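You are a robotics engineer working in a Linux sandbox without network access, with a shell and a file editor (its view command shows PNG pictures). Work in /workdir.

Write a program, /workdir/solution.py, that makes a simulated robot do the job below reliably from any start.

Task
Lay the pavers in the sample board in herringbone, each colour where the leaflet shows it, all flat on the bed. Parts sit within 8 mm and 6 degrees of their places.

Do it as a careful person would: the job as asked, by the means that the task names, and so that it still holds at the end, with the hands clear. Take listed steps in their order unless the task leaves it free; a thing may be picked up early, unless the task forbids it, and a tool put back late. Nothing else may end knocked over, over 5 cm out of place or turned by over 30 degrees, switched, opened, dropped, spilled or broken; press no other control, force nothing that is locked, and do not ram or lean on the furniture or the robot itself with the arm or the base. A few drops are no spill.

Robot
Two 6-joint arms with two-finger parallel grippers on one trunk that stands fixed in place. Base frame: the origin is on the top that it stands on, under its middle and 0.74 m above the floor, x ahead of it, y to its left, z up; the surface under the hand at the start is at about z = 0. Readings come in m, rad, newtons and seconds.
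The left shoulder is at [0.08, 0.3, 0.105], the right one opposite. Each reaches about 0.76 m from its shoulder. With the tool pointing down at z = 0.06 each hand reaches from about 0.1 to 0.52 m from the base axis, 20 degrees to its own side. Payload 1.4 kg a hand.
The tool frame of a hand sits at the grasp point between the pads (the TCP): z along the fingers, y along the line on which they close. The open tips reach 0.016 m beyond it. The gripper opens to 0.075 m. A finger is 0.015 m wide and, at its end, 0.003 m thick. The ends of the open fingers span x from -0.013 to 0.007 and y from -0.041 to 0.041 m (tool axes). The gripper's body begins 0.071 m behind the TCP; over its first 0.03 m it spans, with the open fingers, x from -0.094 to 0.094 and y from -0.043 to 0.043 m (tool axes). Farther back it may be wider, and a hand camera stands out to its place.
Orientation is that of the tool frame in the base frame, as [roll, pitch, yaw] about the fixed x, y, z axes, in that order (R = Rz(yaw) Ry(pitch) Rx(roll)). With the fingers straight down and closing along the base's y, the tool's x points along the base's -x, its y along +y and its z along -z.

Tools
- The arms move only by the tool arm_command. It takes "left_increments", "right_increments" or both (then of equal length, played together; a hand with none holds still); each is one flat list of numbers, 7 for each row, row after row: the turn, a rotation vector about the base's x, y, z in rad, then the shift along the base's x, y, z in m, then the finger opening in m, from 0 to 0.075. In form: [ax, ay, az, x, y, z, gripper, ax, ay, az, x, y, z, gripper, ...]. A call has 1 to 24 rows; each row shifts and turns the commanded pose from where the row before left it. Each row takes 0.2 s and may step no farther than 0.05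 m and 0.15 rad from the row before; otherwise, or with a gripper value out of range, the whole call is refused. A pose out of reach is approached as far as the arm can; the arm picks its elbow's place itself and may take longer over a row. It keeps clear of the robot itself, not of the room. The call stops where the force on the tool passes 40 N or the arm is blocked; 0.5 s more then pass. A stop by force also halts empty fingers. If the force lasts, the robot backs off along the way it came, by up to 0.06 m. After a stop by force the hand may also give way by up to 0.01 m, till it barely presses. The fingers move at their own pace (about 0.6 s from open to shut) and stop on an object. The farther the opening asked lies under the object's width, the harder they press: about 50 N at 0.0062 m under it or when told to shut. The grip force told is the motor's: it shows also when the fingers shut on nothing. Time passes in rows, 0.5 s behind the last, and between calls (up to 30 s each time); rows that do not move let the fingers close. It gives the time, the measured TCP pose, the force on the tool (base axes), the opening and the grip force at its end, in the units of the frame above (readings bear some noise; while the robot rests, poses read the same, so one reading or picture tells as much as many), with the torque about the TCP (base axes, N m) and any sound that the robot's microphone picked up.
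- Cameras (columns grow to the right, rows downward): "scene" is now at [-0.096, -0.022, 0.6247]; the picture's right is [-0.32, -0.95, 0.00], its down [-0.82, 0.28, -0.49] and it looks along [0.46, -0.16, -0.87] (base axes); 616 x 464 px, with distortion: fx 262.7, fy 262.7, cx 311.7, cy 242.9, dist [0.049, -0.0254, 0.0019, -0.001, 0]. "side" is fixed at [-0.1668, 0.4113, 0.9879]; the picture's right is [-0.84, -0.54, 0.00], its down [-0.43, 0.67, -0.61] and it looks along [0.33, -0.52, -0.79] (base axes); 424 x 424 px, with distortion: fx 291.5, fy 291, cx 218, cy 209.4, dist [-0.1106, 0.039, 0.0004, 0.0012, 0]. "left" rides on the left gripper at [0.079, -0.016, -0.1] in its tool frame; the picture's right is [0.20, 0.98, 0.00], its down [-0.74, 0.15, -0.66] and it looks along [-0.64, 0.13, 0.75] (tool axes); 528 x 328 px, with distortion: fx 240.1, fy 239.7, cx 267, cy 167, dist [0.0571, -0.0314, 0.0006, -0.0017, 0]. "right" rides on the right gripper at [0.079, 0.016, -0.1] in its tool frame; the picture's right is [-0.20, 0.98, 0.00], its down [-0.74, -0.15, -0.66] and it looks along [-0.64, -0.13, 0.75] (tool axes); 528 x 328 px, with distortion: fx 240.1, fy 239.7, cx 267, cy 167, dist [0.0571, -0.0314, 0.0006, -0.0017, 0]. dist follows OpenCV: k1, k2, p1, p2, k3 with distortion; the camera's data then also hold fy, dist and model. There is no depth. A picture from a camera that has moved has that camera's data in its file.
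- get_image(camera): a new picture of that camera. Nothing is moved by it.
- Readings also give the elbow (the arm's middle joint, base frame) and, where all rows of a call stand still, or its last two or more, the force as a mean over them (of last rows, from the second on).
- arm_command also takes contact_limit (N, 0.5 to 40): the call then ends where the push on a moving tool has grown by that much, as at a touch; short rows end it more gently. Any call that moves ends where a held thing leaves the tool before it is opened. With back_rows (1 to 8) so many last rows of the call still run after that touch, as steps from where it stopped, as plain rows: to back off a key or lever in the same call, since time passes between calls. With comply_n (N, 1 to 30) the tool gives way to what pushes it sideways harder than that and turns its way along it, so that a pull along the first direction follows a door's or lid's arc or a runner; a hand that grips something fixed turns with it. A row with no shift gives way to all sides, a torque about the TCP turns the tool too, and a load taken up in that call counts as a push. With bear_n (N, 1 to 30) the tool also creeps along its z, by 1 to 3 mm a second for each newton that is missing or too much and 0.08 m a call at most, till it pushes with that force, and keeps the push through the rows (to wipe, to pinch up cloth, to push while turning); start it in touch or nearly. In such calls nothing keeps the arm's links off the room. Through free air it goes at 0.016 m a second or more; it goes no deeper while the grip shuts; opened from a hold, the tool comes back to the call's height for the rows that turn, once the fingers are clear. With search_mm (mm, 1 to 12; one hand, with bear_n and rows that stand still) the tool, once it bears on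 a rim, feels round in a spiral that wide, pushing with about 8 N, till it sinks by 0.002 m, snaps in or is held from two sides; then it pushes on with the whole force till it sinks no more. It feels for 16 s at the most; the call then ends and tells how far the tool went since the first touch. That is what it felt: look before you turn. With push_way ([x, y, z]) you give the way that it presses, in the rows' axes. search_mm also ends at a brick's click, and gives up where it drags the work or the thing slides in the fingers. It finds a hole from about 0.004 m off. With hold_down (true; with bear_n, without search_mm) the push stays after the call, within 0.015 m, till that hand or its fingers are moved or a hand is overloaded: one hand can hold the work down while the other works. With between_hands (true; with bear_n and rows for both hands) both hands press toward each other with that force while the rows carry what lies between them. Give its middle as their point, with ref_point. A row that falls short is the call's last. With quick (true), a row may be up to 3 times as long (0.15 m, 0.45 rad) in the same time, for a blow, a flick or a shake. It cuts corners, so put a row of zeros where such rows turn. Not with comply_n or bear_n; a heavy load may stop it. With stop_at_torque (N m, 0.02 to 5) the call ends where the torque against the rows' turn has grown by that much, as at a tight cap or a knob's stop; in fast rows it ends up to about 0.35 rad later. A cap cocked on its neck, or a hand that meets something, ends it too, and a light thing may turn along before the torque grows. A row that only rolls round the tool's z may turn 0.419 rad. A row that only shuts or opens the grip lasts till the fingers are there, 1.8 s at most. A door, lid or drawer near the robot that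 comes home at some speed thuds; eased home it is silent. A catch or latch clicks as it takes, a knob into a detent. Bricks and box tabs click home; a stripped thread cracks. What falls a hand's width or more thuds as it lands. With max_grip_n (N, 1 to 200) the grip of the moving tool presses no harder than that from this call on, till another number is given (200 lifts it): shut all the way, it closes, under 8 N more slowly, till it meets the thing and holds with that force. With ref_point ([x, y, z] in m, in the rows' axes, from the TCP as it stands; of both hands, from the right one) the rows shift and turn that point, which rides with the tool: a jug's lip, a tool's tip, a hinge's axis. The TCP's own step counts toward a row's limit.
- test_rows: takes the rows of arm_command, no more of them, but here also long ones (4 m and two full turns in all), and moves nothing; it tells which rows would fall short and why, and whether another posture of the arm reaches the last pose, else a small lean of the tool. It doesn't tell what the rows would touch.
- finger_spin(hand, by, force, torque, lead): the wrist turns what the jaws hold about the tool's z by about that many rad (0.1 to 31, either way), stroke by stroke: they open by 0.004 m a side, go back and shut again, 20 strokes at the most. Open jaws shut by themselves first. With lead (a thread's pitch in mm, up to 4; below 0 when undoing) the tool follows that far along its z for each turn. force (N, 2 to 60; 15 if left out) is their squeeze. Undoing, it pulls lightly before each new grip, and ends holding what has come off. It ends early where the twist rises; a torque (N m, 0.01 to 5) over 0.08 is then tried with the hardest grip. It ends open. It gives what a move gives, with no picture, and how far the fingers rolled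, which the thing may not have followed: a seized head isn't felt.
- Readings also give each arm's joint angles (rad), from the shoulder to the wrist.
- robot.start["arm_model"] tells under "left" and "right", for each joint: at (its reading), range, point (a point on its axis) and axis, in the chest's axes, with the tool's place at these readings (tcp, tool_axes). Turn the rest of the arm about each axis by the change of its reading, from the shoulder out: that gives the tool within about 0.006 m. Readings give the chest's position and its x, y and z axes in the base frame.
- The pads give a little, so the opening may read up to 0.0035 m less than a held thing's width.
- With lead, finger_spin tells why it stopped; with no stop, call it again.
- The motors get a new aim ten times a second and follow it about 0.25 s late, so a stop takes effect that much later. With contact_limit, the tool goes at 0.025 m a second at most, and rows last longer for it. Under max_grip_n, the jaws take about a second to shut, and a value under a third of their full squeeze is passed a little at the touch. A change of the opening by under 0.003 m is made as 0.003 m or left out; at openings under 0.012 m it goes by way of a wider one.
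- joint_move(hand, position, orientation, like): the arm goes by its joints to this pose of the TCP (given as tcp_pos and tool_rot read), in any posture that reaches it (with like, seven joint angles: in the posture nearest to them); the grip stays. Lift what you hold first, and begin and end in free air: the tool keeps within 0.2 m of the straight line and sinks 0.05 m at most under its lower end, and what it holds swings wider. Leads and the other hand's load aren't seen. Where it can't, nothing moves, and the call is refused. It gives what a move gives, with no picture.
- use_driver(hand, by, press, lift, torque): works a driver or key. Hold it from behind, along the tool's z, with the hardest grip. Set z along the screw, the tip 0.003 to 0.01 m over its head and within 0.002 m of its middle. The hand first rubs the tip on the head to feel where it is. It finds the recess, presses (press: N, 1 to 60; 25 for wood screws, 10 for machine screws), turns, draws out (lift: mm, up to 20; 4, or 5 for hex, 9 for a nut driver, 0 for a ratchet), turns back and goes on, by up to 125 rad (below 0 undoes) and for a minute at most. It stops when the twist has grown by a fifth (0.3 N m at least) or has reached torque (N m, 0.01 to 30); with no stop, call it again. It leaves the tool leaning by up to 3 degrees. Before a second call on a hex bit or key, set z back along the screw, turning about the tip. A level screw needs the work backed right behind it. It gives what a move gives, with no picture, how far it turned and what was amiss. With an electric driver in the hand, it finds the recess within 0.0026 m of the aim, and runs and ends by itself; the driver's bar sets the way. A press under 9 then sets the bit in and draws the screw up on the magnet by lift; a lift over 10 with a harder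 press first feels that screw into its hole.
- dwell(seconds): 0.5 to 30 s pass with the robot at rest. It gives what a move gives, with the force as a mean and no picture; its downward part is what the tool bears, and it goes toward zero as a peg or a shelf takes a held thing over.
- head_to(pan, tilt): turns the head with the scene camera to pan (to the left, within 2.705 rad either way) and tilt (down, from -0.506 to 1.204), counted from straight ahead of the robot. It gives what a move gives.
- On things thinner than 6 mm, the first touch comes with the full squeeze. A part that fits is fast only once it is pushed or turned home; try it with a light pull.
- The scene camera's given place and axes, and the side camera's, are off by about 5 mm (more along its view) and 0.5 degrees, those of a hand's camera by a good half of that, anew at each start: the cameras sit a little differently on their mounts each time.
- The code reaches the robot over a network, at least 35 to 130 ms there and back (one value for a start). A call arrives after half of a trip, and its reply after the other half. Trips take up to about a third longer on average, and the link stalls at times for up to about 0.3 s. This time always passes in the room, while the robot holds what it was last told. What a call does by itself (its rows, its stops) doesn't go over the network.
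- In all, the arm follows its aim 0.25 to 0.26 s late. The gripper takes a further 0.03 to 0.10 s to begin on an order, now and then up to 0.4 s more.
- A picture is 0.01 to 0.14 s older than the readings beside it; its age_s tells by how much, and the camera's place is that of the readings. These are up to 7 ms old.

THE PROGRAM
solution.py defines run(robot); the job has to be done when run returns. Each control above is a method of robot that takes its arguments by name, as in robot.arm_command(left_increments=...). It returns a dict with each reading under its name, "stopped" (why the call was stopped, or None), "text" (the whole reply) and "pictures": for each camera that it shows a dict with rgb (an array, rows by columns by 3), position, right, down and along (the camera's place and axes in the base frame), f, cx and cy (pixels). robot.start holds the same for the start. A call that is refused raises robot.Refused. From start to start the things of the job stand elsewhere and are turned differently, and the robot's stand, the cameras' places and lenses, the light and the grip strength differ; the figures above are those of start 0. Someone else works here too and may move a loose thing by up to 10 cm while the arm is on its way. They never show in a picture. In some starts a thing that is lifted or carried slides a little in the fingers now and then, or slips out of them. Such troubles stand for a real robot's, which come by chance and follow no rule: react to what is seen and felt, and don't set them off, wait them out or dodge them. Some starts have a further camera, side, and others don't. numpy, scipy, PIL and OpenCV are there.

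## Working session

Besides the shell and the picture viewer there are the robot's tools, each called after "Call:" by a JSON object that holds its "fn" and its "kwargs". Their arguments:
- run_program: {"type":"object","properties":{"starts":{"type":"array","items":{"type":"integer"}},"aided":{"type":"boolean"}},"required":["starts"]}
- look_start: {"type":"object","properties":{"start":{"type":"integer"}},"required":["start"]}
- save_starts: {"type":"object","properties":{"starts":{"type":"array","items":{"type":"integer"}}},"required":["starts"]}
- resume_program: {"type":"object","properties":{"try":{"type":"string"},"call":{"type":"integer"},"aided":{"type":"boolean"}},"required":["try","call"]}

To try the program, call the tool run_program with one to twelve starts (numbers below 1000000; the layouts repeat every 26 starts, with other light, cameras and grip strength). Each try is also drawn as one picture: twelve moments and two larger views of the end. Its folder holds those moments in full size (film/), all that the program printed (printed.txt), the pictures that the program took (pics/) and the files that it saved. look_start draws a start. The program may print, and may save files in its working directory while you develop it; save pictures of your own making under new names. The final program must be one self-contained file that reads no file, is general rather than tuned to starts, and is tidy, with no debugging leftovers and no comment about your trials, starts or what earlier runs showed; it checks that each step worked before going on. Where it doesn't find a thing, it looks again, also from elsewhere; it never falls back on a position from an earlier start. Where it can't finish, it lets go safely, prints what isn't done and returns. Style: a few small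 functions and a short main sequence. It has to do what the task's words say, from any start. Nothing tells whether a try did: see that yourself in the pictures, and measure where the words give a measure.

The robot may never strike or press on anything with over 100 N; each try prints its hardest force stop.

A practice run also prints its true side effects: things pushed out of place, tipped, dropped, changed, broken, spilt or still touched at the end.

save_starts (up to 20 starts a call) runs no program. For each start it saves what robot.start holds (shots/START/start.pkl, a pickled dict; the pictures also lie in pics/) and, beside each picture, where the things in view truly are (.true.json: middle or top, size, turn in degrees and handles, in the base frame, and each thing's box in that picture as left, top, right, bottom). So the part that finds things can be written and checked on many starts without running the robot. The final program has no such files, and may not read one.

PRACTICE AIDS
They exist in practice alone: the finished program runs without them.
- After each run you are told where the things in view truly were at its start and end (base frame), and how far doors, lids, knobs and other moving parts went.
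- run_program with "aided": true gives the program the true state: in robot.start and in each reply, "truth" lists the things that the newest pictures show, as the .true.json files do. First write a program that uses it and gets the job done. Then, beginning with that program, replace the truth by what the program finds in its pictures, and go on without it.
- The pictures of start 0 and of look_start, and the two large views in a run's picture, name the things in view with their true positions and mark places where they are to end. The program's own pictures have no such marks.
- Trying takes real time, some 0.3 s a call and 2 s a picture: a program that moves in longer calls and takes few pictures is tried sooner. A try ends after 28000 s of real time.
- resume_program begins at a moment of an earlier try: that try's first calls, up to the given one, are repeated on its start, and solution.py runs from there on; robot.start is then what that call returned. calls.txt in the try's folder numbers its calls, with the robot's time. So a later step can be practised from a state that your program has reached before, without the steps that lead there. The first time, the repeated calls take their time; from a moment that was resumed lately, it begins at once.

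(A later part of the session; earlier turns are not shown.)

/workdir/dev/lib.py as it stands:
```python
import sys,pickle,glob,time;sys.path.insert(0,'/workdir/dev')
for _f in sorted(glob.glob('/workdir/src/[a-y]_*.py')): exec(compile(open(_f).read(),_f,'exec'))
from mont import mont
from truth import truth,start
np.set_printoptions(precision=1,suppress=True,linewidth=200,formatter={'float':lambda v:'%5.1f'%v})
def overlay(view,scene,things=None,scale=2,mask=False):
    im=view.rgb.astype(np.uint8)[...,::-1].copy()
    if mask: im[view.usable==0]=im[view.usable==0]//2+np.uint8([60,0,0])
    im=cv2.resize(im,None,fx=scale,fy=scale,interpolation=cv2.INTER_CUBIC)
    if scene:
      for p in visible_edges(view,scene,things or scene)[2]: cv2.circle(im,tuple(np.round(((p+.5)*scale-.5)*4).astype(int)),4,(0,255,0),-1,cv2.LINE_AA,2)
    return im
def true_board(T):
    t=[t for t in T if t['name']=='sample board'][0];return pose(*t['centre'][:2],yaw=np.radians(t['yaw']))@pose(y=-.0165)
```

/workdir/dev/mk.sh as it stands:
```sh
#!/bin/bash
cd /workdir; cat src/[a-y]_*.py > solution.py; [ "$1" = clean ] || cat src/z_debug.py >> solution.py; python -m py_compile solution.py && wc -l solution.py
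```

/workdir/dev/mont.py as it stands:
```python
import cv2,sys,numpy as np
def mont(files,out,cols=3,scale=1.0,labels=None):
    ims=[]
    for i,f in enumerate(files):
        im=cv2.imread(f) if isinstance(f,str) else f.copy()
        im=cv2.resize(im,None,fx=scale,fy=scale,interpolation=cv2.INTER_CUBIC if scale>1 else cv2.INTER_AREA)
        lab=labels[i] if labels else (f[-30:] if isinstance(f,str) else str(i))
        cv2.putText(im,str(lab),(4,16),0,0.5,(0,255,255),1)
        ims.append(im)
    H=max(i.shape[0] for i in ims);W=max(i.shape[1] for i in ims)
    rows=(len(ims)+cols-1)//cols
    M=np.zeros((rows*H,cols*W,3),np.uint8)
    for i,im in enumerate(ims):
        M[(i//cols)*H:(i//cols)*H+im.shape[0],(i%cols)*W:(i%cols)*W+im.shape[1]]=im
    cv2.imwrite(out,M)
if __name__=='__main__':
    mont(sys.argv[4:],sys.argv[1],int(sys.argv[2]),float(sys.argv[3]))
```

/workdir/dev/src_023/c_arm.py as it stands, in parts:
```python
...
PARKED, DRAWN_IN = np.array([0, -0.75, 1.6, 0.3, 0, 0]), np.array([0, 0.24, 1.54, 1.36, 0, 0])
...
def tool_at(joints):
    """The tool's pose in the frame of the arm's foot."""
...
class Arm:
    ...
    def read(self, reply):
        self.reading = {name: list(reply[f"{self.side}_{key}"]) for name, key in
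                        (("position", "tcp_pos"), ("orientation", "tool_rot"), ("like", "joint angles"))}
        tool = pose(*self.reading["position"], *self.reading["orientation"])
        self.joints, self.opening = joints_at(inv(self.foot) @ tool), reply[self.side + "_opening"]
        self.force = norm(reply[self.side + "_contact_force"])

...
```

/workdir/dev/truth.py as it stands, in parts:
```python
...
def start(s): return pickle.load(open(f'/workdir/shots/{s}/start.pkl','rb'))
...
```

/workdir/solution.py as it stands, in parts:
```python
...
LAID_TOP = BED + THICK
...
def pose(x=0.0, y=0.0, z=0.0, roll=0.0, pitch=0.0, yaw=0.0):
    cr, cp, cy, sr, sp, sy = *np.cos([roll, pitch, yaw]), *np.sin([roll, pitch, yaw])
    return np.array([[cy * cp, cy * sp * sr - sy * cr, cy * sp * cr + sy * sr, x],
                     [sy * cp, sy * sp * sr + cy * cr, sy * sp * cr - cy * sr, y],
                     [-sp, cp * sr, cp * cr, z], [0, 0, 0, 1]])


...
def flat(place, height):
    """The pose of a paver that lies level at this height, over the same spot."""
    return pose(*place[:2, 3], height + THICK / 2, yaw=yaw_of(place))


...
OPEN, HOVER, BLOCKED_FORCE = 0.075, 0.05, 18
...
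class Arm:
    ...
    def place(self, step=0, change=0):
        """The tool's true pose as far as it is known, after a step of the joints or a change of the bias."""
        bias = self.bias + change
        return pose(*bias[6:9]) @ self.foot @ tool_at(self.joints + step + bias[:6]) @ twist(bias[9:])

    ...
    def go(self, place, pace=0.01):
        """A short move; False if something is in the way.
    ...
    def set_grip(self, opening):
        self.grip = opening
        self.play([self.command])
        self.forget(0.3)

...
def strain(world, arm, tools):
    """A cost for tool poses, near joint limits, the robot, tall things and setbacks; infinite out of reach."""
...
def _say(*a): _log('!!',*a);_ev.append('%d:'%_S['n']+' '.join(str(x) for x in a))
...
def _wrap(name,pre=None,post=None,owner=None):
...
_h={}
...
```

```bash
cd /workdir; for d in runs/01[89]_* runs/02[0-2]_*; do grep -H -E "leaves|left the|STOP" $d/trace.txt | cut -c1-110; done | head -50; python - <<'E'
exec(open('dev/lib.py').read())
print(tool_at(DRAWN_IN)[:3,3]*1e3)
E
```

```text
runs/018_start13/trace.txt:  41   67.3 !! STOP  the held thing left the tool; the commanded pose is now the
runs/018_start13/trace.txt: 159  196.8 !! STOP  the held thing left the tool; the commanded pose is now the
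runs/018_start13/trace.txt: 606  756.2 !! STOP  the held thing left the tool; the commanded pose is now the
runs/018_start13/trace.txt: 836 1033.1 !! STOP  the held thing left the tool; the commanded pose is now the
runs/018_start7/trace.txt: 160  214.8 !! STOP  the held thing left the tool; the commanded pose is now the
runs/019_start19/trace.txt:  30   59.6 !! STOP  the force on the tool changed by as much as was asked; the 
runs/019_start19/trace.txt:  38   77.4 !! STOP  the force on the tool changed by as much as was asked; the 
runs/021_start0/trace.txt: 136  184.6 !! STOP  the held thing left the tool; the commanded pose is now the
runs/021_start17/trace.txt: 173  221.9 !! STOP  the held thing left the tool; the commanded pose is now the
runs/021_start19/trace.txt: 567  798.4 !! STOP  the held thing left the tool; the commanded pose is now the
runs/021_start21/trace.txt: 393  503.2 !! STOP  the held thing left the tool; the commanded pose is now the
runs/021_start21/trace.txt: 414  532.3 !! STOP  the held thing left the tool; the commanded pose is now the
runs/021_start21/trace.txt: 741  987.7 !! STOP  the force on the tool passed its limit at 48 N (the reading
runs/021_start21/trace.txt: 830 1114.4 !! STOP  the held thing left the tool; the commanded pose is now the
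runs/021_start25/trace.txt: 834 1102.4 !! STOP  the held thing left the tool; the commanded pose is now the
runs/022_start17/trace.txt: 222  281.5 !! STOP  the held thing left the tool; the commanded pose is now the
runs/022_start17/trace.txt: 419  545.1 !! STOP  the held thing left the tool; the commanded pose is now the
runs/022_start18/trace.txt: 471  594.8 !! STOP  the held thing left the tool; the commanded pose is now the
runs/022_start18/trace.txt: 628  819.6 !! STOP  the held thing left the tool; the commanded pose is now the
runs/022_start8/trace.txt: 735  928.2 !! STOP  the held thing left the tool; the commanded pose is now the
runs/022_start9/trace.txt: 805 1083.7 !! STOP  the held thing left the tool; the commanded pose is now the
[291.2   0.0 128.9]
```

```bash
cd /workdir; cat > dev/exp11.py <<'E'

# ---- practice only: let pavers go with a rolled hand, so that they land on their sides
_done=set();_insert=insert
def insert(world,arm,slot):
    n=len(world.laid)
    rnd=np.random.default_rng([n,7,int(abs(world.robot.start['left_tcp_pos'][0])*1e4)])
    if n not in _done and rnd.random()<.25:
        _done.add(n)
        d=rnd.normal(size=3)*[.025,.025,.15];r=rnd.choice([-1,1])*rnd.uniform(.55,.8)
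        for s in (1,-1):
          T=pose(*d[:2])@flat(world.board.place@slot,LAID_TOP+.035)@pose(yaw=d[2])@pose(roll=s*r)
          if strain(world,arm,(T@inv(arm.hold))[None])[0]<3 and arm.go(T@inv(arm.hold)):
            _say('DROP#%d'%(n+1),np.round(d*[1e3,1e3,57]).astype(int).tolist());back=arm.place();arm.held=None;h=arm.hold
            arm.set_grip(OPEN);arm.go(pose(z=.02)@flat(T,LAID_TOP+.035)@inv(h));arm.held=_h['p'];raise Slipped
    return _insert(world,arm,slot)
_wrap('lay',pre=lambda w,arm,s:_h.update(p=arm.held))
E
dev/mk.sh; cat dev/exp11.py >> solution.py
```

```text
1521 solution.py
```

Call:
{"fn": "run_program", "kwargs": {"starts": [0,1,2,5,6,11,12,20], "aided": true}}

```text
start 0: the program ran to its end; ended at 1526 s after 1045 calls; force stops 0; side effects: none; picture: runs/024_start0/film.png
truly, at the start (base frame, m): sample board middle [0.332, -0.264, 0.013], turned -89.0 degrees; clay paver middle [0.109, 0.116, 0.013], turned -75.0 degrees; clay paver middle [0.292, -0.546, 0.013], turned -3.0 degrees; clay paver middle [0.363, 0.022, 0.013], turned 29.0 degrees; clay paver middle [0.455, -0.494, 0.013], turned -8.0 degrees; clay paver middle [0.045, -0.122, 0.013], turned -117.0 degrees; clay paver middle [0.018, -0.523, 0.013], turned 82.0 degrees; clay paver middle [0.561, 0.102, 0.013], turned 111.0 degrees; clay paver middle [0.303, -0.634, 0.013], turned -22.0 degrees; clay paver middle [0.505, 0.216, 0.013], turned 162.0 degrees; clay paver middle [0.533, -0.602, 0.013], turned 177.0 degrees; half paver middle [0.141, -0.199, 0.013], turned 62.0 degrees; half paver middle [0.4, -0.772, 0.013], turned -75.0 degrees; half paver middle [0.231, 0.066, 0.013], turned 87.0 degrees; half paver middle [0.504, -0.691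, 0.013], turned 14.0 degrees; box of joint sand middle [0.668, 0.31, 0.085], turned -81.0 degrees
truly, at the end (base frame, m): sample board middle [0.332, -0.264, 0.013], turned -89.0 degrees; clay paver middle [0.344, -0.26, 0.025], turned 91.0 degrees; clay paver middle [0.395, -0.311, 0.025], turned -89.0 degrees; clay paver middle [0.292, -0.213, 0.025], turned 92.0 degrees; clay paver middle [0.241, -0.164, 0.025], turned 91.0 degrees; clay paver middle [0.045, -0.122, 0.013], turned -117.0 degrees; clay paver middle [0.316, -0.134, 0.025], turned -179.0 degrees; clay paver middle [0.318, -0.342, 0.025], turned 1.0 degrees; clay paver middle [0.368, -0.184, 0.025], turned 1.0 degrees; clay paver middle [0.369, -0.392, 0.025], turned 2.0 degrees; clay paver middle [0.266, -0.292, 0.025], turned -179.0 degrees; half paver middle [0.154, -0.293, 0.013], turned 65.0 degrees; half paver middle [0.394, -0.235, 0.025], turned -89.0 degrees; half paver middle [0.392, -0.133, 0.025], turned -179.0 degrees; half paver middle [0.238, -0.24, 0.025], turned 91.0 degrees
Not done: no buff paver could be brought to its place; 12 of 14 pavers are laid.
cpu 354; 24:survey 14 + 0; 44:slid [ -5.2  -3.1]; 164:pick failed; 169:recover True; 171:push; 199:recover True; 220:DROP#4 [-24, 75, 7]; 228:recover True; 285:STOP  the held thing left the tool; the commanded pose is now the; 290:recover True; 357:slid [ -7.0  -1.1]; 358:DROP#6 [-6, 3, -1]; 366:nudge; 395:recover True; 452:STOP  the held thing left the tool; the commanded pose is now the; 457:recover True; 480:DROP#7 [18, -22, -2]; 487:recover True; 566:DROP#8 [-1, 29, -3]; 574:nudge; 603:recover True; 623:DROP#9 [-9, 1, 13]; 635:nudge; 661:not seated; 669:nudge; 697:recover True; 701:push; 725:recover True; 754:slid [ -5.8   0.6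]; 777:STOP  the held thing left the tool; the commanded pose is now the; 782:recover True; 827:push; 850:recover True; 874:STOP  the held thing left the tool; the commanded pose is now the; 879:recover True; 923:push; 946:recover True

start 1: the program ran to its end; ended at 1262 s after 864 calls; force stops 0; side effects: none; picture: runs/024_start1/film.png
truly, at the start (base frame, m): sample board middle [0.368, -0.247, 0.013], turned 177.0 degrees; clay paver middle [0.377, 0.121, 0.013], turned -22.0 degrees; clay paver middle [0.346, -0.541, 0.013], turned -164.0 degrees; clay paver middle [0.492, -0.025, 0.013], turned 95.0 degrees; clay paver middle [0.457, -0.439, 0.013], turned -3.0 degrees; clay paver middle [0.207, 0.259, 0.013], turned -107.0 degrees; clay paver middle [0.131, -0.552, 0.013], turned 0.0 degrees; clay paver middle [0.114, -0.01, 0.013], turned 76.0 degrees; clay paver middle [0.261, -0.673, 0.013], turned -30.0 degrees; clay paver middle [0.365, 0.347, 0.013], turned 151.0 degrees; clay paver middle [0.577, -0.532, 0.013], turned -26.0 degrees; half paver middle [0.308, -0.018, 0.013], turned -156.0 degrees; half paver middle [0.243, -0.45, 0.013], turned -50.0 degrees; half paver middle [0.517, 0.25, 0.013], turned -83.0 degrees; half paver middle [0.51, -0.707, 0.013], turned 11.0 degrees; box of joint sand middle [0.718, 0.36, 0.085], turned -81.0 degrees
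truly, at the end (base frame, m): sample board middle [0.368, -0.247, 0.013], turned 177.0 degrees; clay paver middle [0.477, -0.16, 0.025], turned -3.0 degrees; clay paver middle [0.314, -0.306, 0.025], turned 178.0 degrees; clay paver middle [0.424, -0.208, 0.025], turned 177.0 degrees; clay paver middle [0.371, -0.257, 0.025], turned -2.0 degrees; clay paver middle [0.207, 0.259, 0.013], turned -107.0 degrees; clay paver middle [0.499, -0.237, 0.025], turned -93.0 degrees; clay paver middle [0.289, -0.228, 0.025], turned -90.0 degrees; clay paver middle [0.445, -0.285, 0.025], turned -94.0 degrees; clay paver middle [0.237, -0.275, 0.025], turned 89.0 degrees; clay paver middle [0.344, -0.18, 0.025], turned 88.0 degrees; half paver middle [0.39, -0.31, 0.025], turned 89.0 degrees; half paver middle [0.493, -0.314, 0.025], turned -94.0 degrees; half paver middle [0.384, -0.148, 0.042], turned 117.0 degrees; half paver middle [0.51, -0.707, 0.013], turned 11.0 degrees
Not done: no buff paver is within reach; 11 of 14 pavers are laid.
cpu 159; 24:survey 14 + 0; 71:pick failed; 76:recover True; 194:DROP#4 [-24, 75, 7]; 202:recover True; 303:DROP#6 [-6, 3, -1]; 312:not seated; 312:nudge; 341:recover True; 439:DROP#8 [-1, 29, -3]; 445:recover True; 545:DROP#9 [-9, 1, 13]; 553:nudge; 579:nudge; 613:recover True; 624:right hand row 4 (row 4: the arm would meet the robot's body; shor; 624:pick failed; 629:recover True; 716:push; 746:recover True; 854:DROP#12 [-44, 0, -14]; 862:recover True

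start 2: the program ran to its end; ended at 1519 s after 1040 calls; force stops 1, the hardest at 40 N; side effects: none; picture: runs/024_start2/film.png
truly, at the start (base frame, m): sample board middle [0.408, -0.313, 0.013], turned -91.0 degrees; clay paver middle [0.14, 0.026, 0.013], turned -93.0 degrees; clay paver middle [0.327, -0.779, 0.013], turned 70.0 degrees; clay paver middle [0.311, 0.153, 0.013], turned -138.0 degrees; clay paver middle [0.529, -0.542, 0.013], turned 17.0 degrees; clay paver middle [0.518, 0.039, 0.013], turned -29.0 degrees; clay paver middle [0.301, -0.597, 0.013], turned 64.0 degrees; clay paver middle [0.308, 0.035, 0.013], turned -30.0 degrees; clay paver middle [0.194, -0.362, 0.013], turned -70.0 degrees; clay paver middle [0.49, -0.076, 0.013], turned 2.0 degrees; clay paver middle [0.566, -0.689, 0.013], turned 49.0 degrees; half paver middle [0.101, -0.164, 0.013], turned -104.0 degrees; half paver middle [0.423, -0.612, 0.013], turned -60.0 degrees; half paver middle [0.548, 0.133, 0.013], turned 2.0 degrees; half paver middle [0.118, -0.686, 0.013], turned 86.0 degrees; box of joint sand middle [0.718, 0.26, 0.085], turned -81.0 degrees
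truly, at the end (base frame, m): sample board middle [0.408, -0.313, 0.013], turned -91.0 degrees; clay paver middle [0.469, -0.363, 0.025], turned -92.0 degrees; clay paver middle [0.314, -0.413, 0.025], turned 88.0 degrees; clay paver middle [0.418, -0.311, 0.025], turned 89.0 degrees; clay paver middle [0.317, -0.207, 0.025], turned -91.0 degrees; clay paver middle [0.367, -0.258, 0.025], turned 89.0 degrees; clay paver middle [0.443, -0.235, 0.025], turned 180.0 degrees; clay paver middle [0.394, -0.183, 0.025], turned 179.0 degrees; clay paver middle [0.391, -0.39, 0.025], turned -1.0 degrees; clay paver middle [0.441, -0.443, 0.025], turned 0.0 degrees; clay paver middle [0.34, -0.337, 0.025], turned 179.0 degrees; half paver middle [0.364, -0.442, 0.025], turned -93.0 degrees; half paver middle [0.471, -0.285, 0.025], turned 0.0 degrees; half paver middle [0.316, -0.285, 0.025], turned 179.0 degrees; half paver middle [0.473, -0.184, 0.025], turned -1.0 degrees
cpu 190; 24:survey 14 + 0; 440:STOP  the force on the tool passed its limit at 40 N (the reading; 440:pick failed; 445:recover True; 447:push; 470:recover True; 556:push; 584:recover True; 604:DROP#9 [-28, 34, 5]; 612:recover True; 700:push; 727:recover True; 729:push; 751:recover True; 847:DROP#12 [21, -15, 9]; 858:nudge; 880:recover True; 964:push; 988:recover True

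start 5: the program ran to its end; ended at 1779 s after 1211 calls; force stops 0; side effects: none; picture: runs/024_start5/film.png
truly, at the start (base frame, m): sample board middle [0.31, -0.292, 0.013], turned 7.0 degrees; clay paver middle [0.299, -0.059, 0.013], turned -4.0 degrees; clay paver middle [0.328, -0.628, 0.013], turned 1.0 degrees; clay paver middle [0.356, 0.163, 0.013], turned -178.0 degrees; clay paver middle [0.461, -0.555, 0.013], turned -15.0 degrees; clay paver middle [0.607, 0.002, 0.013], turned 39.0 degrees; clay paver middle [0.114, -0.523, 0.013], turned 8.0 degrees; clay paver middle [0.398, 0.066, 0.013], turned 2.0 degrees; clay paver middle [0.31, -0.528, 0.013], turned 166.0 degrees; clay paver middle [0.446, -0.036, 0.013], turned -135.0 degrees; clay paver middle [0.331, -0.757, 0.013], turned 55.0 degrees; half paver middle [0.077, -0.132, 0.013], turned -4.0 degrees; half paver middle [0.214, -0.523, 0.013], turned 0.0 degrees; half paver middle [0.586, 0.142, 0.013], turned -128.0 degrees; half paver middle [0.51, -0.732, 0.013], turned 165.0 degrees; leaflet middle [0.652, -0.385, 0.133], turned -91.0 degrees
truly, at the end (base frame, m): sample board middle [0.31, -0.292, 0.013], turned 7.0 degrees; clay paver middle [0.351, -0.226, 0.025], turned 8.0 degrees; clay paver middle [0.307, -0.282, 0.025], turned 6.0 degrees; clay paver middle [0.261, -0.34, 0.025], turned -175.0 degrees; clay paver middle [0.217, -0.395, 0.025], turned 6.0 degrees; clay paver middle [0.421, -0.375, 0.025], turned 7.0 degrees; clay paver middle [0.183, -0.322, 0.025], turned -84.0 degrees; clay paver middle [0.343, -0.357, 0.025], turned 97.0 degrees; clay paver middle [0.229, -0.267, 0.025], turned -84.0 degrees; clay paver middle [0.435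, -0.242, 0.025], turned -83.0 degrees; clay paver middle [0.388, -0.299, 0.025], turned 99.0 degrees; half paver middle [0.276, -0.234, 0.025], turned 6.0 degrees; half paver middle [0.175, -0.246, 0.025], turned -84.0 degrees; half paver middle [0.296, -0.389, 0.025], turned 96.0 degrees; half paver middle [0.444, -0.318, 0.025], turned -83.0 degrees
cpu 299; 24:survey 14 + 0; 138:DROP#3 [31, -1, -7]; 146:recover True; 203:right hand row 4 (row 4: the arm would meet the robot's body; shor; 203:pick failed; 208:recover True; 283:slid [  4.4   3.3]; 295:not seated; 301:not seated; 301:nudge; 330:recover True; 350:DROP#5 [18, -19, -2]; 358:recover True; 706:DROP#11 [-32, 44, -5]; 714:recover True; 760:push; 781:recover True; 834:DROP#12 [-12, 15, 3]; 842:nudge; 862:nudge; 890:recover True; 892:push; 917:recover True; 919:push; 940:recover True; 961:DROP#13 [-19, -1, 3]; 973:topple; 998:nudge; 1020:nudge; 1042:nudge; 1068:nudge; 1100:recover True; 1102:push; 1124:recover True; 1126:push; 1151:recover True; 1172:DROP#14 [35, 16, 11]; 1180:nudge; 1209:recover True

start 6: the program ran to its end; ended at 4035 s after 2640 calls; force stops 0; side effects: none; picture: runs/024_start6/film.png
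truly, at the start (base frame, m): sample board middle [0.26, 0.013, 0.013], turned -88.0 degrees; clay paver middle [0.491, -0.071, 0.013], turned 18.0 degrees; clay paver middle [0.327, -0.375, 0.013], turned 62.0 degrees; clay paver middle [0.508, 0.403, 0.013], turned 134.0 degrees; clay paver middle [0.46, -0.189, 0.013], turned 94.0 degrees; clay paver middle [0.583, 0.283, 0.013], turned 170.0 degrees; clay paver middle [0.319, -0.248, 0.013], turned -17.0 degrees; clay paver middle [0.176, 0.279, 0.013], turned 118.0 degrees; clay paver middle [0.198, -0.373, 0.013], turned -156.0 degrees; clay paver middle [0.506, 0.094, 0.013], turned 159.0 degrees; clay paver middle [0.55, -0.341, 0.013], turned 101.0 degrees; half paver middle [0.343, 0.348, 0.013], turned -162.0 degrees; half paver middle [0.371, -0.478, 0.013], turned -89.0 degrees; half paver middle [0.43, 0.529, 0.013], turned -76.0 degrees; leaflet middle [0.687, -0.032, 0.133], turned -89.0 degrees; box of joint sand middle [0.718, 0.56, 0.085], turned -81.0 degrees
truly, at the end (base frame, m): sample board middle [0.26, 0.013, 0.013], turned -88.0 degrees; clay paver middle [0.104, 0.111, 0.025], turned 92.0 degrees; clay paver middle [0.323, -0.033, 0.025], turned 91.0 degrees; clay paver middle [0.218, 0.065, 0.025], turned 92.0 degrees; clay paver middle [0.27, 0.011, 0.025], turned -89.0 degrees; clay paver middle [0.162, 0.113, 0.025], turned 92.0 degrees; clay paver middle [0.294, 0.092, 0.025], turned 1.0 degrees; clay paver middle [0.193, -0.016, 0.025], turned 3.0 degrees; clay paver middle [0.3, -0.114, 0.025], turned -178.0 degrees; clay paver middle [0.238, 0.142, 0.025], turned -178.0 degrees; clay paver middle [0.247, -0.066, 0.025], turned -178.0 degrees; half paver middle [0.315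, 0.144, 0.025], turned 94.0 degrees; half paver middle [0.165, 0.036, 0.025], turned -88.0 degrees; half paver middle [0.321, 0.042, 0.025], turned -179.0 degrees; half paver middle [0.223, -0.118, 0.025], turned -179.0 degrees
Not done: no red paver is within reach; 13 of 14 pavers are laid.
cpu 598; 24:survey 14 + 0; 46:DROP#1 [42, -8, 17]; 54:recover True; 168:DROP#3 [-9, 2, -15]; 174:nudge; 197:nudge; 227:recover True; 344:DROP#6 [0, 31, 3]; 350:recover True; 526:DROP#9 [23, 5, -7]; 542:recover False; 566:survey 5 + 8; 568:push; 588:recover True; 613:slid [ -7.8   1.4]; 618:lower: lost 0.0495; 618:insert False; 629:insert False; 643:insert False; 645:lay failed; 683:survey 5 + 8; 706:lower: lost 0.0495; 706:insert False; 711:lower: lost 0.0495; 711:insert False; 716:lower: lost 0.0497; 716:insert False; 718:lay failed; 757:survey 5 + 8; 785:lower: lost 0.0497; 785:insert False; 794:lower: lost 0.0497; 794:insert False; 809:lower: lost 0.0497; 809:insert False; 811:lay failed; 849:survey 5 + 8; 880:insert False; 886:lower: lost 0.0497; 886:insert False; 897:lower: lost 0.0497; 897:insert False; 899:lay failed; 937:survey 5 + 8; 962:lower: lost 0.0495; 962:insert False; 976:lower: l

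start 11: the program ran to its end; ended at 1472 s after 1077 calls; force stops 0; side effects: none; picture: runs/024_start11/film.png
truly, at the start (base frame, m): sample board middle [0.386, -0.228, 0.013], turned -88.0 degrees; clay paver middle [0.334, 0.025, 0.013], turned -12.0 degrees; clay paver middle [0.206, -0.479, 0.013], turned -123.0 degrees; clay paver middle [0.21, 0.168, 0.013], turned 132.0 degrees; clay paver middle [0.57, -0.539, 0.013], turned 162.0 degrees; clay paver middle [0.531, 0.165, 0.013], turned -165.0 degrees; clay paver middle [0.322, -0.475, 0.013], turned 0.0 degrees; clay paver middle [0.111, 0.005, 0.013], turned -72.0 degrees; clay paver middle [0.335, -0.638, 0.013], turned -62.0 degrees; clay paver middle [0.469, 0.01, 0.013], turned 7.0 degrees; clay paver middle [0.419, -0.747, 0.013], turned -5.0 degrees; half paver middle [0.179, -0.343, 0.013], turned 52.0 degrees; half paver middle [0.424, -0.508, 0.013], turned 112.0 degrees; half paver middle [0.419, 0.236, 0.013], turned 16.0 degrees; half paver middle [0.186, -0.686, 0.013], turned -78.0 degrees; box of joint sand middle [0.718, 0.31, 0.085], turned -81.0 degrees
truly, at the end (base frame, m): sample board middle [0.386, -0.228, 0.013], turned -88.0 degrees; clay paver middle [0.397, -0.231, 0.025], turned -88.0 degrees; clay paver middle [0.45, -0.279, 0.025], turned 93.0 degrees; clay paver middle [0.343, -0.176, 0.025], turned 90.0 degrees; clay paver middle [0.297, -0.334, 0.025], turned 92.0 degrees; clay paver middle [0.288, -0.132, 0.025], turned 92.0 degrees; clay paver middle [0.42, -0.154, 0.025], turned 2.0 degrees; clay paver middle [0.428, -0.356, 0.025], turned -178.0 degrees; clay paver middle [0.363, -0.1, 0.025], turned 1.0 degrees; clay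 paver middle [0.373, -0.307, 0.025], turned -178.0 degrees; clay paver middle [0.321, -0.257, 0.025], turned 2.0 degrees; half paver middle [0.351, -0.359, 0.025], turned 92.0 degrees; half paver middle [0.439, -0.097, 0.025], turned 92.0 degrees; half paver middle [0.292, -0.207, 0.025], turned -88.0 degrees; half paver middle [0.447, -0.203, 0.025], turned 3.0 degrees
cpu 205; 24:survey 14 + 0; 137:DROP#3 [-9, 2, -15]; 145:nudge; 166:nudge; 195:recover True; 290:not seated; 296:not seated; 296:nudge; 324:recover True; 345:DROP#6 [0, 31, 3]; 353:nudge; 375:not seated; 375:nudge; 401:recover True; 539:DROP#9 [23, 5, -7]; 547:recover True; 687:push; 715:recover True; 717:push; 737:recover True; 757:DROP#11 [-41, 30, -14]; 765:recover True; 912:DROP#13 [-37, 12, -2]; 923:recover True; 970:right hand row 1 (row 1: the arm can't take that pose from this po; 982:push; 1004:recover True; 1027:DROP#14 [9, 8, -1]; 1035:recover True

start 12: the program ran to its end; ended at 1396 s after 1000 calls; force stops 0; side effects: none; picture: runs/024_start12/film.png
truly, at the start (base frame, m): sample board middle [0.409, 0.204, 0.013], turned -86.0 degrees; clay paver middle [0.41, 0.439, 0.013], turned 174.0 degrees; clay paver middle [0.216, -0.097, 0.013], turned 120.0 degrees; clay paver middle [0.542, 0.694, 0.013], turned 65.0 degrees; clay paver middle [0.529, -0.102, 0.013], turned 33.0 degrees; clay paver middle [0.511, 0.501, 0.013], turned 99.0 degrees; clay paver middle [0.127, 0.048, 0.013], turned -9.0 degrees; clay paver middle [0.359, 0.575, 0.013], turned -5.0 degrees; clay paver middle [0.219, -0.306, 0.013], turned -130.0 degrees; clay paver middle [0.233, 0.724, 0.013], turned 165.0 degrees; clay paver middle [0.368, -0.104, 0.013], turned 18.0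 degrees; half paver middle [0.233, 0.483, 0.013], turned 133.0 degrees; half paver middle [0.475, -0.216, 0.013], turned 35.0 degrees; half paver middle [0.108, 0.487, 0.013], turned 34.0 degrees; half paver middle [0.395, -0.324, 0.013], turned -93.0 degrees
truly, at the end (base frame, m): sample board middle [0.409, 0.204, 0.013], turned -86.0 degrees; clay paver middle [0.419, 0.207, 0.025], turned 94.0 degrees; clay paver middle [0.474, 0.159, 0.025], turned 94.0 degrees; clay paver middle [0.325, 0.096, 0.025], turned -85.0 degrees; clay paver middle [0.307, 0.301, 0.025], turned 94.0 degrees; clay paver middle [0.364, 0.253, 0.025], turned -87.0 degrees; clay paver middle [0.439, 0.284, 0.025], turned 4.0 degrees; clay paver middle [0.385, 0.331, 0.025], turned 4.0 degrees; clay paver middle [0.344, 0.175, 0.025], turned -177.0 degrees; clay paver middle [0.454, 0.078, 0.025], turned -177.0 degrees; clay paver middle [0.399, 0.127, 0.025], turned 4.0 degrees; half paver middle [0.462, 0.337, 0.025], turned 3.0 degrees; half paver middle [0.377, 0.072, 0.025], turned -86.0 degrees; half paver middle [0.468, 0.236, 0.025], turned 94.0 degrees; half paver middle [0.315, 0.224, 0.025], turned -176.0 degrees
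cpu 147; 24:survey 14 + 0; 179:DROP#4 [30, -7, -9]; 185:recover True; 353:DROP#7 [-5, 13, 14]; 366:recover True; 394:DROP#8 [26, 26, -3]; 402:recover True; 453:pick failed; 458:recover True; 460:push; 481:recover True; 534:DROP#9 [-8, 18, -5]; 542:recover True; 840:DROP#13 [-18, -51, -7]; 848:recover True; 935:push; 960:recover True; 979:DROP#14 [9, -6, -9]; 998:recover True

start 20: the program ran to its end; ended at 1446 s after 1029 calls; force stops 0; side effects: none; picture: runs/024_start20/film.png
truly, at the start (base frame, m): sample board middle [0.369, 0.311, 0.013], turned -95.0 degrees; clay paver middle [0.336, 0.572, 0.013], turned -48.0 degrees; clay paver middle [0.622, -0.048, 0.013], turned 81.0 degrees; clay paver middle [0.425, 0.719, 0.013], turned -4.0 degrees; clay paver middle [0.433, 0.073, 0.013], turned -167.0 degrees; clay paver middle [0.555, 0.673, 0.013], turned -68.0 degrees; clay paver middle [0.186, 0.01, 0.013], turned -71.0 degrees; clay paver middle [0.188, 0.641, 0.013], turned -80.0 degrees; clay paver middle [0.154, -0.155, 0.013], turned 9.0 degrees; clay paver middle [0.456, 0.561, 0.013], turned 1.0 degrees; clay paver middle [0.457, -0.093, 0.013], turned 74.0 degrees; half paver middle [0.127, 0.454, 0.013], turned 17.0 degrees; half paver middle [0.148, 0.212, 0.013], turned 159.0 degrees; half paver middle [0.244, 0.768, 0.013], turned -178.0 degrees; half paver middle [0.337, -0.226, 0.013], turned 53.0 degrees
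truly, at the end (base frame, m): sample board middle [0.369, 0.311, 0.013], turned -95.0 degrees; clay paver middle [0.427, 0.257, 0.025], turned 85.0 degrees; clay paver middle [0.266, 0.217, 0.025], turned -96.0 degrees; clay paver middle [0.335, 0.368, 0.025], turned -96.0 degrees; clay paver middle [0.38, 0.311, 0.025], turned 84.0 degrees; clay paver middle [0.286, 0.419, 0.025], turned 85.0 degrees; clay paver middle [0.365, 0.442, 0.025], turned -5.0 degrees; clay paver middle [0.413, 0.385, 0.025], turned 174.0 degrees; clay paver middle [0.3, 0.291, 0.025], turned -5.0 degrees; clay paver middle [0.393, 0.178, 0.025], turned -5.0 degrees; clay paver middle [0.346, 0.237, 0.025], turned 176.0 degrees; half paver middle [0.432, 0.332, 0.025], turned -95.0 degrees; half paver middle [0.314, 0.188, 0.025], turned -96.0 degrees; half paver middle [0.443, 0.434, 0.025], turned -96.0 degrees; half paver middle [0.278, 0.344, 0.025], turned -95.0 degrees
cpu 126; 24:survey 14 + 0; 95:DROP#2 [12, -16, -1]; 103:recover True; 126:slid [ -3.6   1.2]; 161:pick failed; 166:recover True; 189:DROP#3 [24, 15, 3]; 197:recover True; 449:push; 470:recover True; 498:DROP#8 [-3, 23, 13]; 506:recover True; 561:push; 585:recover True; 932:push; 954:recover True; 958:push; 978:recover True
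```

```bash
cd /workdir; grep -nE "!!|push|pick |refused|FILL|test " runs/024_start0/trace.txt | sed -n '/FILL 10/,$p' | cut -c1-190 | awk '!/test \[\]/' | head -90
```

```text
689: 697  972.7 ==== FILL 10 ('dark', 4, 1.5, 1.0, 1.3)
692: 701  987.5 !! push
693: 701  987.5 push left dark(0.559,0.101,0.013,112) to [447.0  56.5] tilt 34 0.03 q [-20.3  50.1  58.6  38.8  12.4  38.1]
709: 725 1021.3 !! recover True
712: 727 1021.3 pick left dark(0.465,0.065,0.013,-66) lean -0.15 q [-30.4  48.3  56.4  67.6  -6.7 -35.4]
729: 754 1060.1 !! slid [ -5.8   0.6]
736: 766 1077.8 pick right dark(0.159,-0.030,0.013,45) lean -0.00 q [ 65.5  18.1 106.5  57.9   1.1 -24.3]
742: 777 1095.6 !! STOP  the held thing left the tool; the commanded pose is now the
746: 782 1099.5 !! recover True
749: 784 1099.5 pick right dark(0.170,-0.032,0.013,42) lean -0.00 q [ 63.2  18.6 105.0  59.0   1.8 -25.6]
791: 825 1151.5 ==== FILL 11 ('dark', 3, 2.5, 0.7, 0.7)
794: 827 1151.5 !! push
795: 827 1151.5 push right dark(0.548,-0.613,0.013,-3) to [398.3 -605.2] tilt 40 0.0 q [-26.6  55.0  62.1  25.4   4.4  90.9]
811: 850 1188.6 !! recover True
814: 852 1188.6 pick right dark(0.413,-0.604,0.013,2) lean -0.15 q [-39.7  47.3  58.4  69.7   6.6  37.5]
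830: 874 1217.2 !! STOP  the held thing left the tool; the commanded pose is now the
834: 879 1221.1 !! recover True
837: 881 1221.1 pick right dark(0.353,-0.558,0.013,-14) lean -0.00 q [-38.8  38.3  75.5  68.9   0.6  21.6]
879: 921 1275.1 ==== FILL 12 ('buff', 2, 3, 0.0, 0.7)
882: 923 1275.1 !! push
883: 923 1275.1 push right buff(0.521,-0.705,0.013,7) to [503.7 -556.4] tilt 40 0.0 q [-48.3  57.1  58.2  27.0  -0.4 -94.4]
901: 946 1318.6 !! recover True
904: 948 1318.6 pick right buff(0.496,-0.570,0.013,-17) lean -0.30 q [-32.4  51.5  50.7  63.1   5.3  11.5]
962: 993 1383.2 ==== FILL 13 ('buff', 5, 2, 0.3, 1.3)
964: 995 1383.2   test ["row 12, 13, 14, 15, 16 (row 12: the arm would meet the robot's body; short by 0.015 m and 0.0 rad; n"]
965: 995 1383.2 refused
967: 997 1383.2   test ["row 13, 14, 15, 16 (row 13: the arm would meet the robot's body; short by 0.046 m and 0.0 rad; no cl"]
968: 997 1383.2 refused
970: 999 1383.2   test ["row 12, 13, 14, 15, 16 (row 12: the arm would meet the robot's body; short by 0.015 m and 0.0 rad; n"]
971: 999 1383.2 refused
973:1001 1383.2   test ["row 12, 13, 14, 15, 16 (row 12: the arm would meet the robot's body; short by 0.018 m and 0.017 rad;"]
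974:1001 1383.2 refused
976:1003 1383.2   test ["row 14 (row 14: the arm would meet the robot's body; short by 0.004 m and 0.0 rad; another posture o"]
977:1003 1383.2 refused
979:1005 1383.2   test ["row 13, 14, 15, 16 (row 13: the arm would meet the robot's body; short by 0.046 m and 0.0 rad; no cl"]
980:1005 1383.2 refused
982:1007 1383.2   test ["row 14, 16 (row 14: the arm would meet the robot's body; short by 0.009 m and 0.0 rad; no clear post"]
983:1007 1383.2 refused
985:1009 1383.2   test ["row 13, 14 (row 13: the arm would meet the robot's body; short by 0.04 m and 0.0 rad; another postur"]
986:1009 1383.2 refused
988:1011 1383.2   test ["row 13, 14, 15, 16 (row 13: the arm would meet the robot's body; short by 0.048 m and 0.0 rad; no cl"]
989:1011 1383.2 refused
991:1013 1383.2   test ["row 13, 14, 15, 16 (row 13: the arm would meet the robot's body; short by 0.043 m and 0.0 rad; no cl"]
992:1013 1383.2 refused
994:1015 1383.2   test ["row 12, 13, 14, 15, 16 (row 12: the arm would meet the robot's body; short by 0.018 m and 0.017 rad;"]
995:1015 1383.2 refused
997:1017 1383.2   test ["row 14 (row 14: the arm would meet the robot's body; short by 0.004 m and 0.0 rad; another posture o"]
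998:1017 1383.2 refused
1000:1019 1383.2   test ["row 13, 14 (row 13: the arm would meet the robot's body; short by 0.04 m and 0.0 rad; another postur"]
1001:1019 1383.2 refused
1003:1021 1383.2   test ["row 12, 13, 14, 15, 16 (row 12: the arm would meet the robot's body; short by 0.015 m and 0.0 rad; n"]
1004:1021 1383.2 refused
1006:1023 1383.2   test ["row 13, 14, 15, 16 (row 13: the arm would meet the robot's body; short by 0.048 m and 0.0 rad; no cl"]
1007:1023 1383.2 refused
1009:1025 1383.2   test ["row 13, 14, 15, 16 (row 13: the arm would meet the robot's body; short by 0.046 m and 0.0 rad; no cl"]
1010:1025 1383.2 refused
1012:1027 1383.2   test ["row 14, 16 (row 14: the arm would meet the robot's body; short by 0.009 m and 0.0 rad; no clear post"]
1013:1027 1383.2 refused
1015:1029 1383.2   test ["row 12, 13, 14, 15, 16 (row 12: the arm would meet the robot's body; short by 0.018 m and 0.017 rad;"]
1016:1029 1383.2 refused
1018:1031 1383.2   test ["row 13, 14, 15, 16 (row 13: the arm would meet the robot's body; short by 0.043 m and 0.0 rad; no cl"]
1019:1031 1383.2 refused
1021:1033 1383.2   test ["row 13, 14 (row 13: the arm would meet the robot's body; short by 0.04 m and 0.0 rad; another postur"]
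1022:1033 1383.2 refused
1024:1035 1383.2   test ["row 13, 14, 15, 16 (row 13: the arm would meet the robot's body; short by 0.048 m and 0.0 rad; no cl"]
1025:1035 1383.2 refused
1027:1037 1383.2   test ["row 13, 14 (row 13: the arm would meet the robot's body; short by 0.016 m and 0.0 rad; another postu"]
1028:1037 1383.2 refused
1030:1039 1383.2   test ["row 14 (row 14: the arm would meet the robot's body; short by 0.004 m and 0.0 rad; another posture o"]
1031:1039 1383.2 refused
1032:1042 1519.6   test ['row 17, 18, 19, 20 (row 17: the arm would meet the other arm; short by 0.04 m and 0.0 rad; no clear ']
1033:1043 1519.6   test ['row 16, 17, 18, 19, 20 (row 16: the arm would meet the other arm; short by 0.021 m and 0.035 rad; no']
1034:1043 1519.6 refused
1036:1045 1519.6   test ["row 12, 13, 14, 15, 16 (row 12: the arm would meet the robot's body; short by 0.006 m and 0.0 rad; n"]
1037:1045 1519.6 refused
```

```bash
cd /workdir; tail -12 runs/024_start1/trace.txt | cut -c1-200; echo; awk '$1>=526 && $1<=568' runs/024_start6/trace.txt | grep -v "  align" | cut -c1-200; grep "!!" runs/024_start6/trace.txt | grep -v -E "lower: lost|insert False" | tail -n +12 | cut -c1-60 | tr '\n' ';' | cut -c1-3000
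```

```text
 847 1222.2   align held [  0.3  -0.6  -0.3   0.1  -0.4  -0.2] 0.89 sd [  0.3   0.2   0.4   0.6   0.6   0.4]
 847 1222.2 picked hold [ -1.0   0.6   2.6  -0.1   0.7   0.2] tips [  1.4  -0.5  -2.8] bias [ -0.1  -0.1   0.5   2.4   0.3   1.1] [ 16.4   2.0  -0.6]
 852 1229.2   align held [  0.0   0.0   0.0  -0.0  -0.0  -0.0] 0.86 sd [  0.0   0.0   0.0   0.0   0.0   0.0]
 852 1229.2   align held [ -0.1  -0.1   0.0   0.0   0.1  -0.0] 0.86 sd [  0.3   0.2   0.4   0.3   0.6   0.2]
 852 1229.2   align cam [  0.2   1.9   1.6   0.6  -0.4   0.1] 0.80 0.57 0.67 0.74 0.34 0.52 0.56 0.00 0.65 0.73 0.36 0.85 sd [  0.4   0.2   0.3   0.1   0.1   0.1]
 854 1235.5   go True tip [356.5 -155.1  89.0] err [  0.5  -3.1   1.9] F [3.4, 0.8, -0.7]
 854 1235.5 !! DROP#12 [-44, 0, -14]
 857 1241.6   go True tip [355.8 -150.5 107.6] err [ -0.7  -0.1   0.4] F [-1.9, -1.0, -1.5]
 861 1245.0   align cam [  0.2  -1.4  -1.4   0.1   0.1  -0.0] 0.74 0.69 0.80 0.83 0.13 0.79 0.53 0.65 0.47 0.50 0.73 0.74 sd [  0.5   0.3   0.5   0.1   0.1   0.1]
 862 1245.0   align held [ -0.2   0.8  -1.0  -7.8   5.0  -4.5] 0.80 sd [  1.1   1.0   0.6   0.8   0.8   1.4]
 862 1245.0 fallen 0.80 buff(0.389,-0.146,0.041,-63) tilt 40 true(0.384,-0.148,0.042,117,tilt 39) 0
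 862 1245.0 !! recover True

 526  678.1   go True tip [174.5 124.7  90.1] err [ -5.6   2.3   2.2] F [-0.2, 0.0, -0.7]
 526  678.1 !! DROP#9 [23, 5, -7]
 529  684.3   go True tip [185.9 118.2 101.8] err [  3.0  -3.9  -7.5] F [-0.8, -1.4, -1.7]
 534  687.6 fallen 0.31 red(0.156,0.147,0.034,93) tilt 15 true(0.163,0.120,0.044,88,tilt 89) 0
 534  687.6 fallen 0.31 red(0.156,0.147,0.034,93) tilt 15 true(0.163,0.120,0.044,88,tilt 89) 0
 534  687.6 fallen 0.48 red(0.159,0.118,0.051,88) tilt 90 true(0.163,0.120,0.044,88,tilt 89) 0
 534  687.6 fallen 0.40 red(0.159,0.118,0.051,-93) tilt 90 true(0.163,0.120,0.044,88,tilt 89) 0
 534  687.6 fallen 0.39 red(0.158,0.119,0.052,87) tilt 91 true(0.163,0.120,0.044,88,tilt 89) 0
 536  703.7   go True tip [182.5  85.2 126.8] err [ -1.5   0.8   2.0] F [1.1, 3.2, 1.2]
 538  703.7 fallen 0.31 red(0.158,0.148,0.035,101) tilt 14 true(0.163,0.120,0.044,88,tilt 89) 0
 538  703.7 fallen 0.31 red(0.158,0.148,0.035,101) tilt 14 true(0.163,0.120,0.044,88,tilt 89) 0
 538  703.7 fallen 0.46 red(0.160,0.120,0.051,88) tilt 90 true(0.163,0.120,0.044,88,tilt 89) 0
 538  703.7 fallen 0.43 red(0.159,0.120,0.051,-92) tilt 90 true(0.163,0.120,0.044,88,tilt 89) 0
 538  703.7 fallen 0.46 red(0.159,0.120,0.043,88) tilt 88 true(0.163,0.120,0.044,88,tilt 89) 0
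 539  720.4   go True tip [177.4  52.5 139.6] err [ -1.8   0.4   2.2] F [0.3, 2.6, 1.8]
 541  720.4 fallen 0.19 red(0.160,0.121,0.041,104) tilt 38 true(0.163,0.120,0.044,88,tilt 89) 0
 541  720.4 fallen 0.19 red(0.160,0.121,0.041,104) tilt 38 true(0.163,0.120,0.044,88,tilt 89) 0
 541  720.4 fallen 0.52 red(0.159,0.118,0.051,-92) tilt 90 true(0.163,0.120,0.044,88,tilt 89) 0
 541  720.4 fallen 0.52 red(0.159,0.118,0.051,88) tilt 90 true(0.163,0.120,0.044,88,tilt 89) 0
 541  720.4 fallen 0.44 red(0.158,0.121,0.042,88) tilt 90 true(0.163,0.120,0.044,88,tilt 89) 0
 542  739.1   go True tip [177.7  19.3 150.3] err [  3.1   0.6  -0.0] F [0.7, 1.7, 1.1]
 542  739.1 !! recover False
 566  771.5 !! survey 5 + 8
 566  771.5 board(0.242,0.015,0.000,-88) dark(0.552,-0.334,0.013,102) buff(0.375,-0.474,0.013,0) dark(0.172,0.284,0.013,118) buff(0.621,-0.465,0.013,32) red(0.578,0.291,0.013,171)
 567  771.5   test []
 568  771.5   test []
 568  771.5 !! push
 568  771.5 push left red(0.578,0.291,0.013,171) to [518.7 300.4] tilt 29 0.0 q [ -6.6  50.5  62.8  37.7  -1.8 -95.9]
 566  771.5 !! survey 5 + 8; 568  771.5 !! push; 588  813.7 !! recover True; 613  852.5 !! slid [ -7.8   1.4]; 645  906.8 !! lay failed; 683  961.6 !! survey 5 + 8; 718 1028.6 !! lay failed; 757 1086.6 !! survey 5 + 8; 811 1168.7 !! lay failed; 849 1222.5 !! survey 5 + 8; 899 1303.7 !! lay failed; 937 1357.2 !! survey 5 + 8; 985 1439.6 !! lay failed;1023 1493.2 !! survey 5 + 8;1076 1579.2 !! lay failed;1116 1637.4 !! survey 5 + 8;1162 1717.9 !! lay failed;1200 1771.8 !! survey 5 + 8;1254 1861.4 !! lay failed;1292 1914.3 !! survey 5 + 8;1344 2000.1 !! lay failed;1382 2055.6 !! survey 5 + 8;1478 2200.7 !! lay failed;1516 2255.5 !! survey 5 + 8;1571 2339.1 !! lay failed;1610 2395.6 !! survey 5 + 8;1659 2472.2 !! lay failed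;1697 2528.2 !! survey 5 + 8;1758 2617.8 !! lay failed;1797 2674.1 !! survey 5 + 8;1857 2762.7 !! lay failed;1895 2818.2 !! survey 5 + 8;1977 2957.4 !! lay failed;2017 3015.1 !! survey 5 + 8;2102 3164.8 !! lay failed;2141 3221.6 !! survey 5 + 8;2298 3467.6 !! DROP#11 [-41, 30, -14];2306 3477.8 !! recover True;2375 3579.0 !! DROP#12 [-29, 0, -7];2386 3609.6 !! recover True;2395 3626.9 !! pick failed;2404 3652.0 !! recover True;2454 3728.2 !! push;2487 3777.7 !! recover True;2515 3819.0 !! DROP#13 [-37, 12, -2];2523 3828.4 !! recover True;2597 3938.5 !! survey 0 + 13;2638 4021.2 !! search 1;
```

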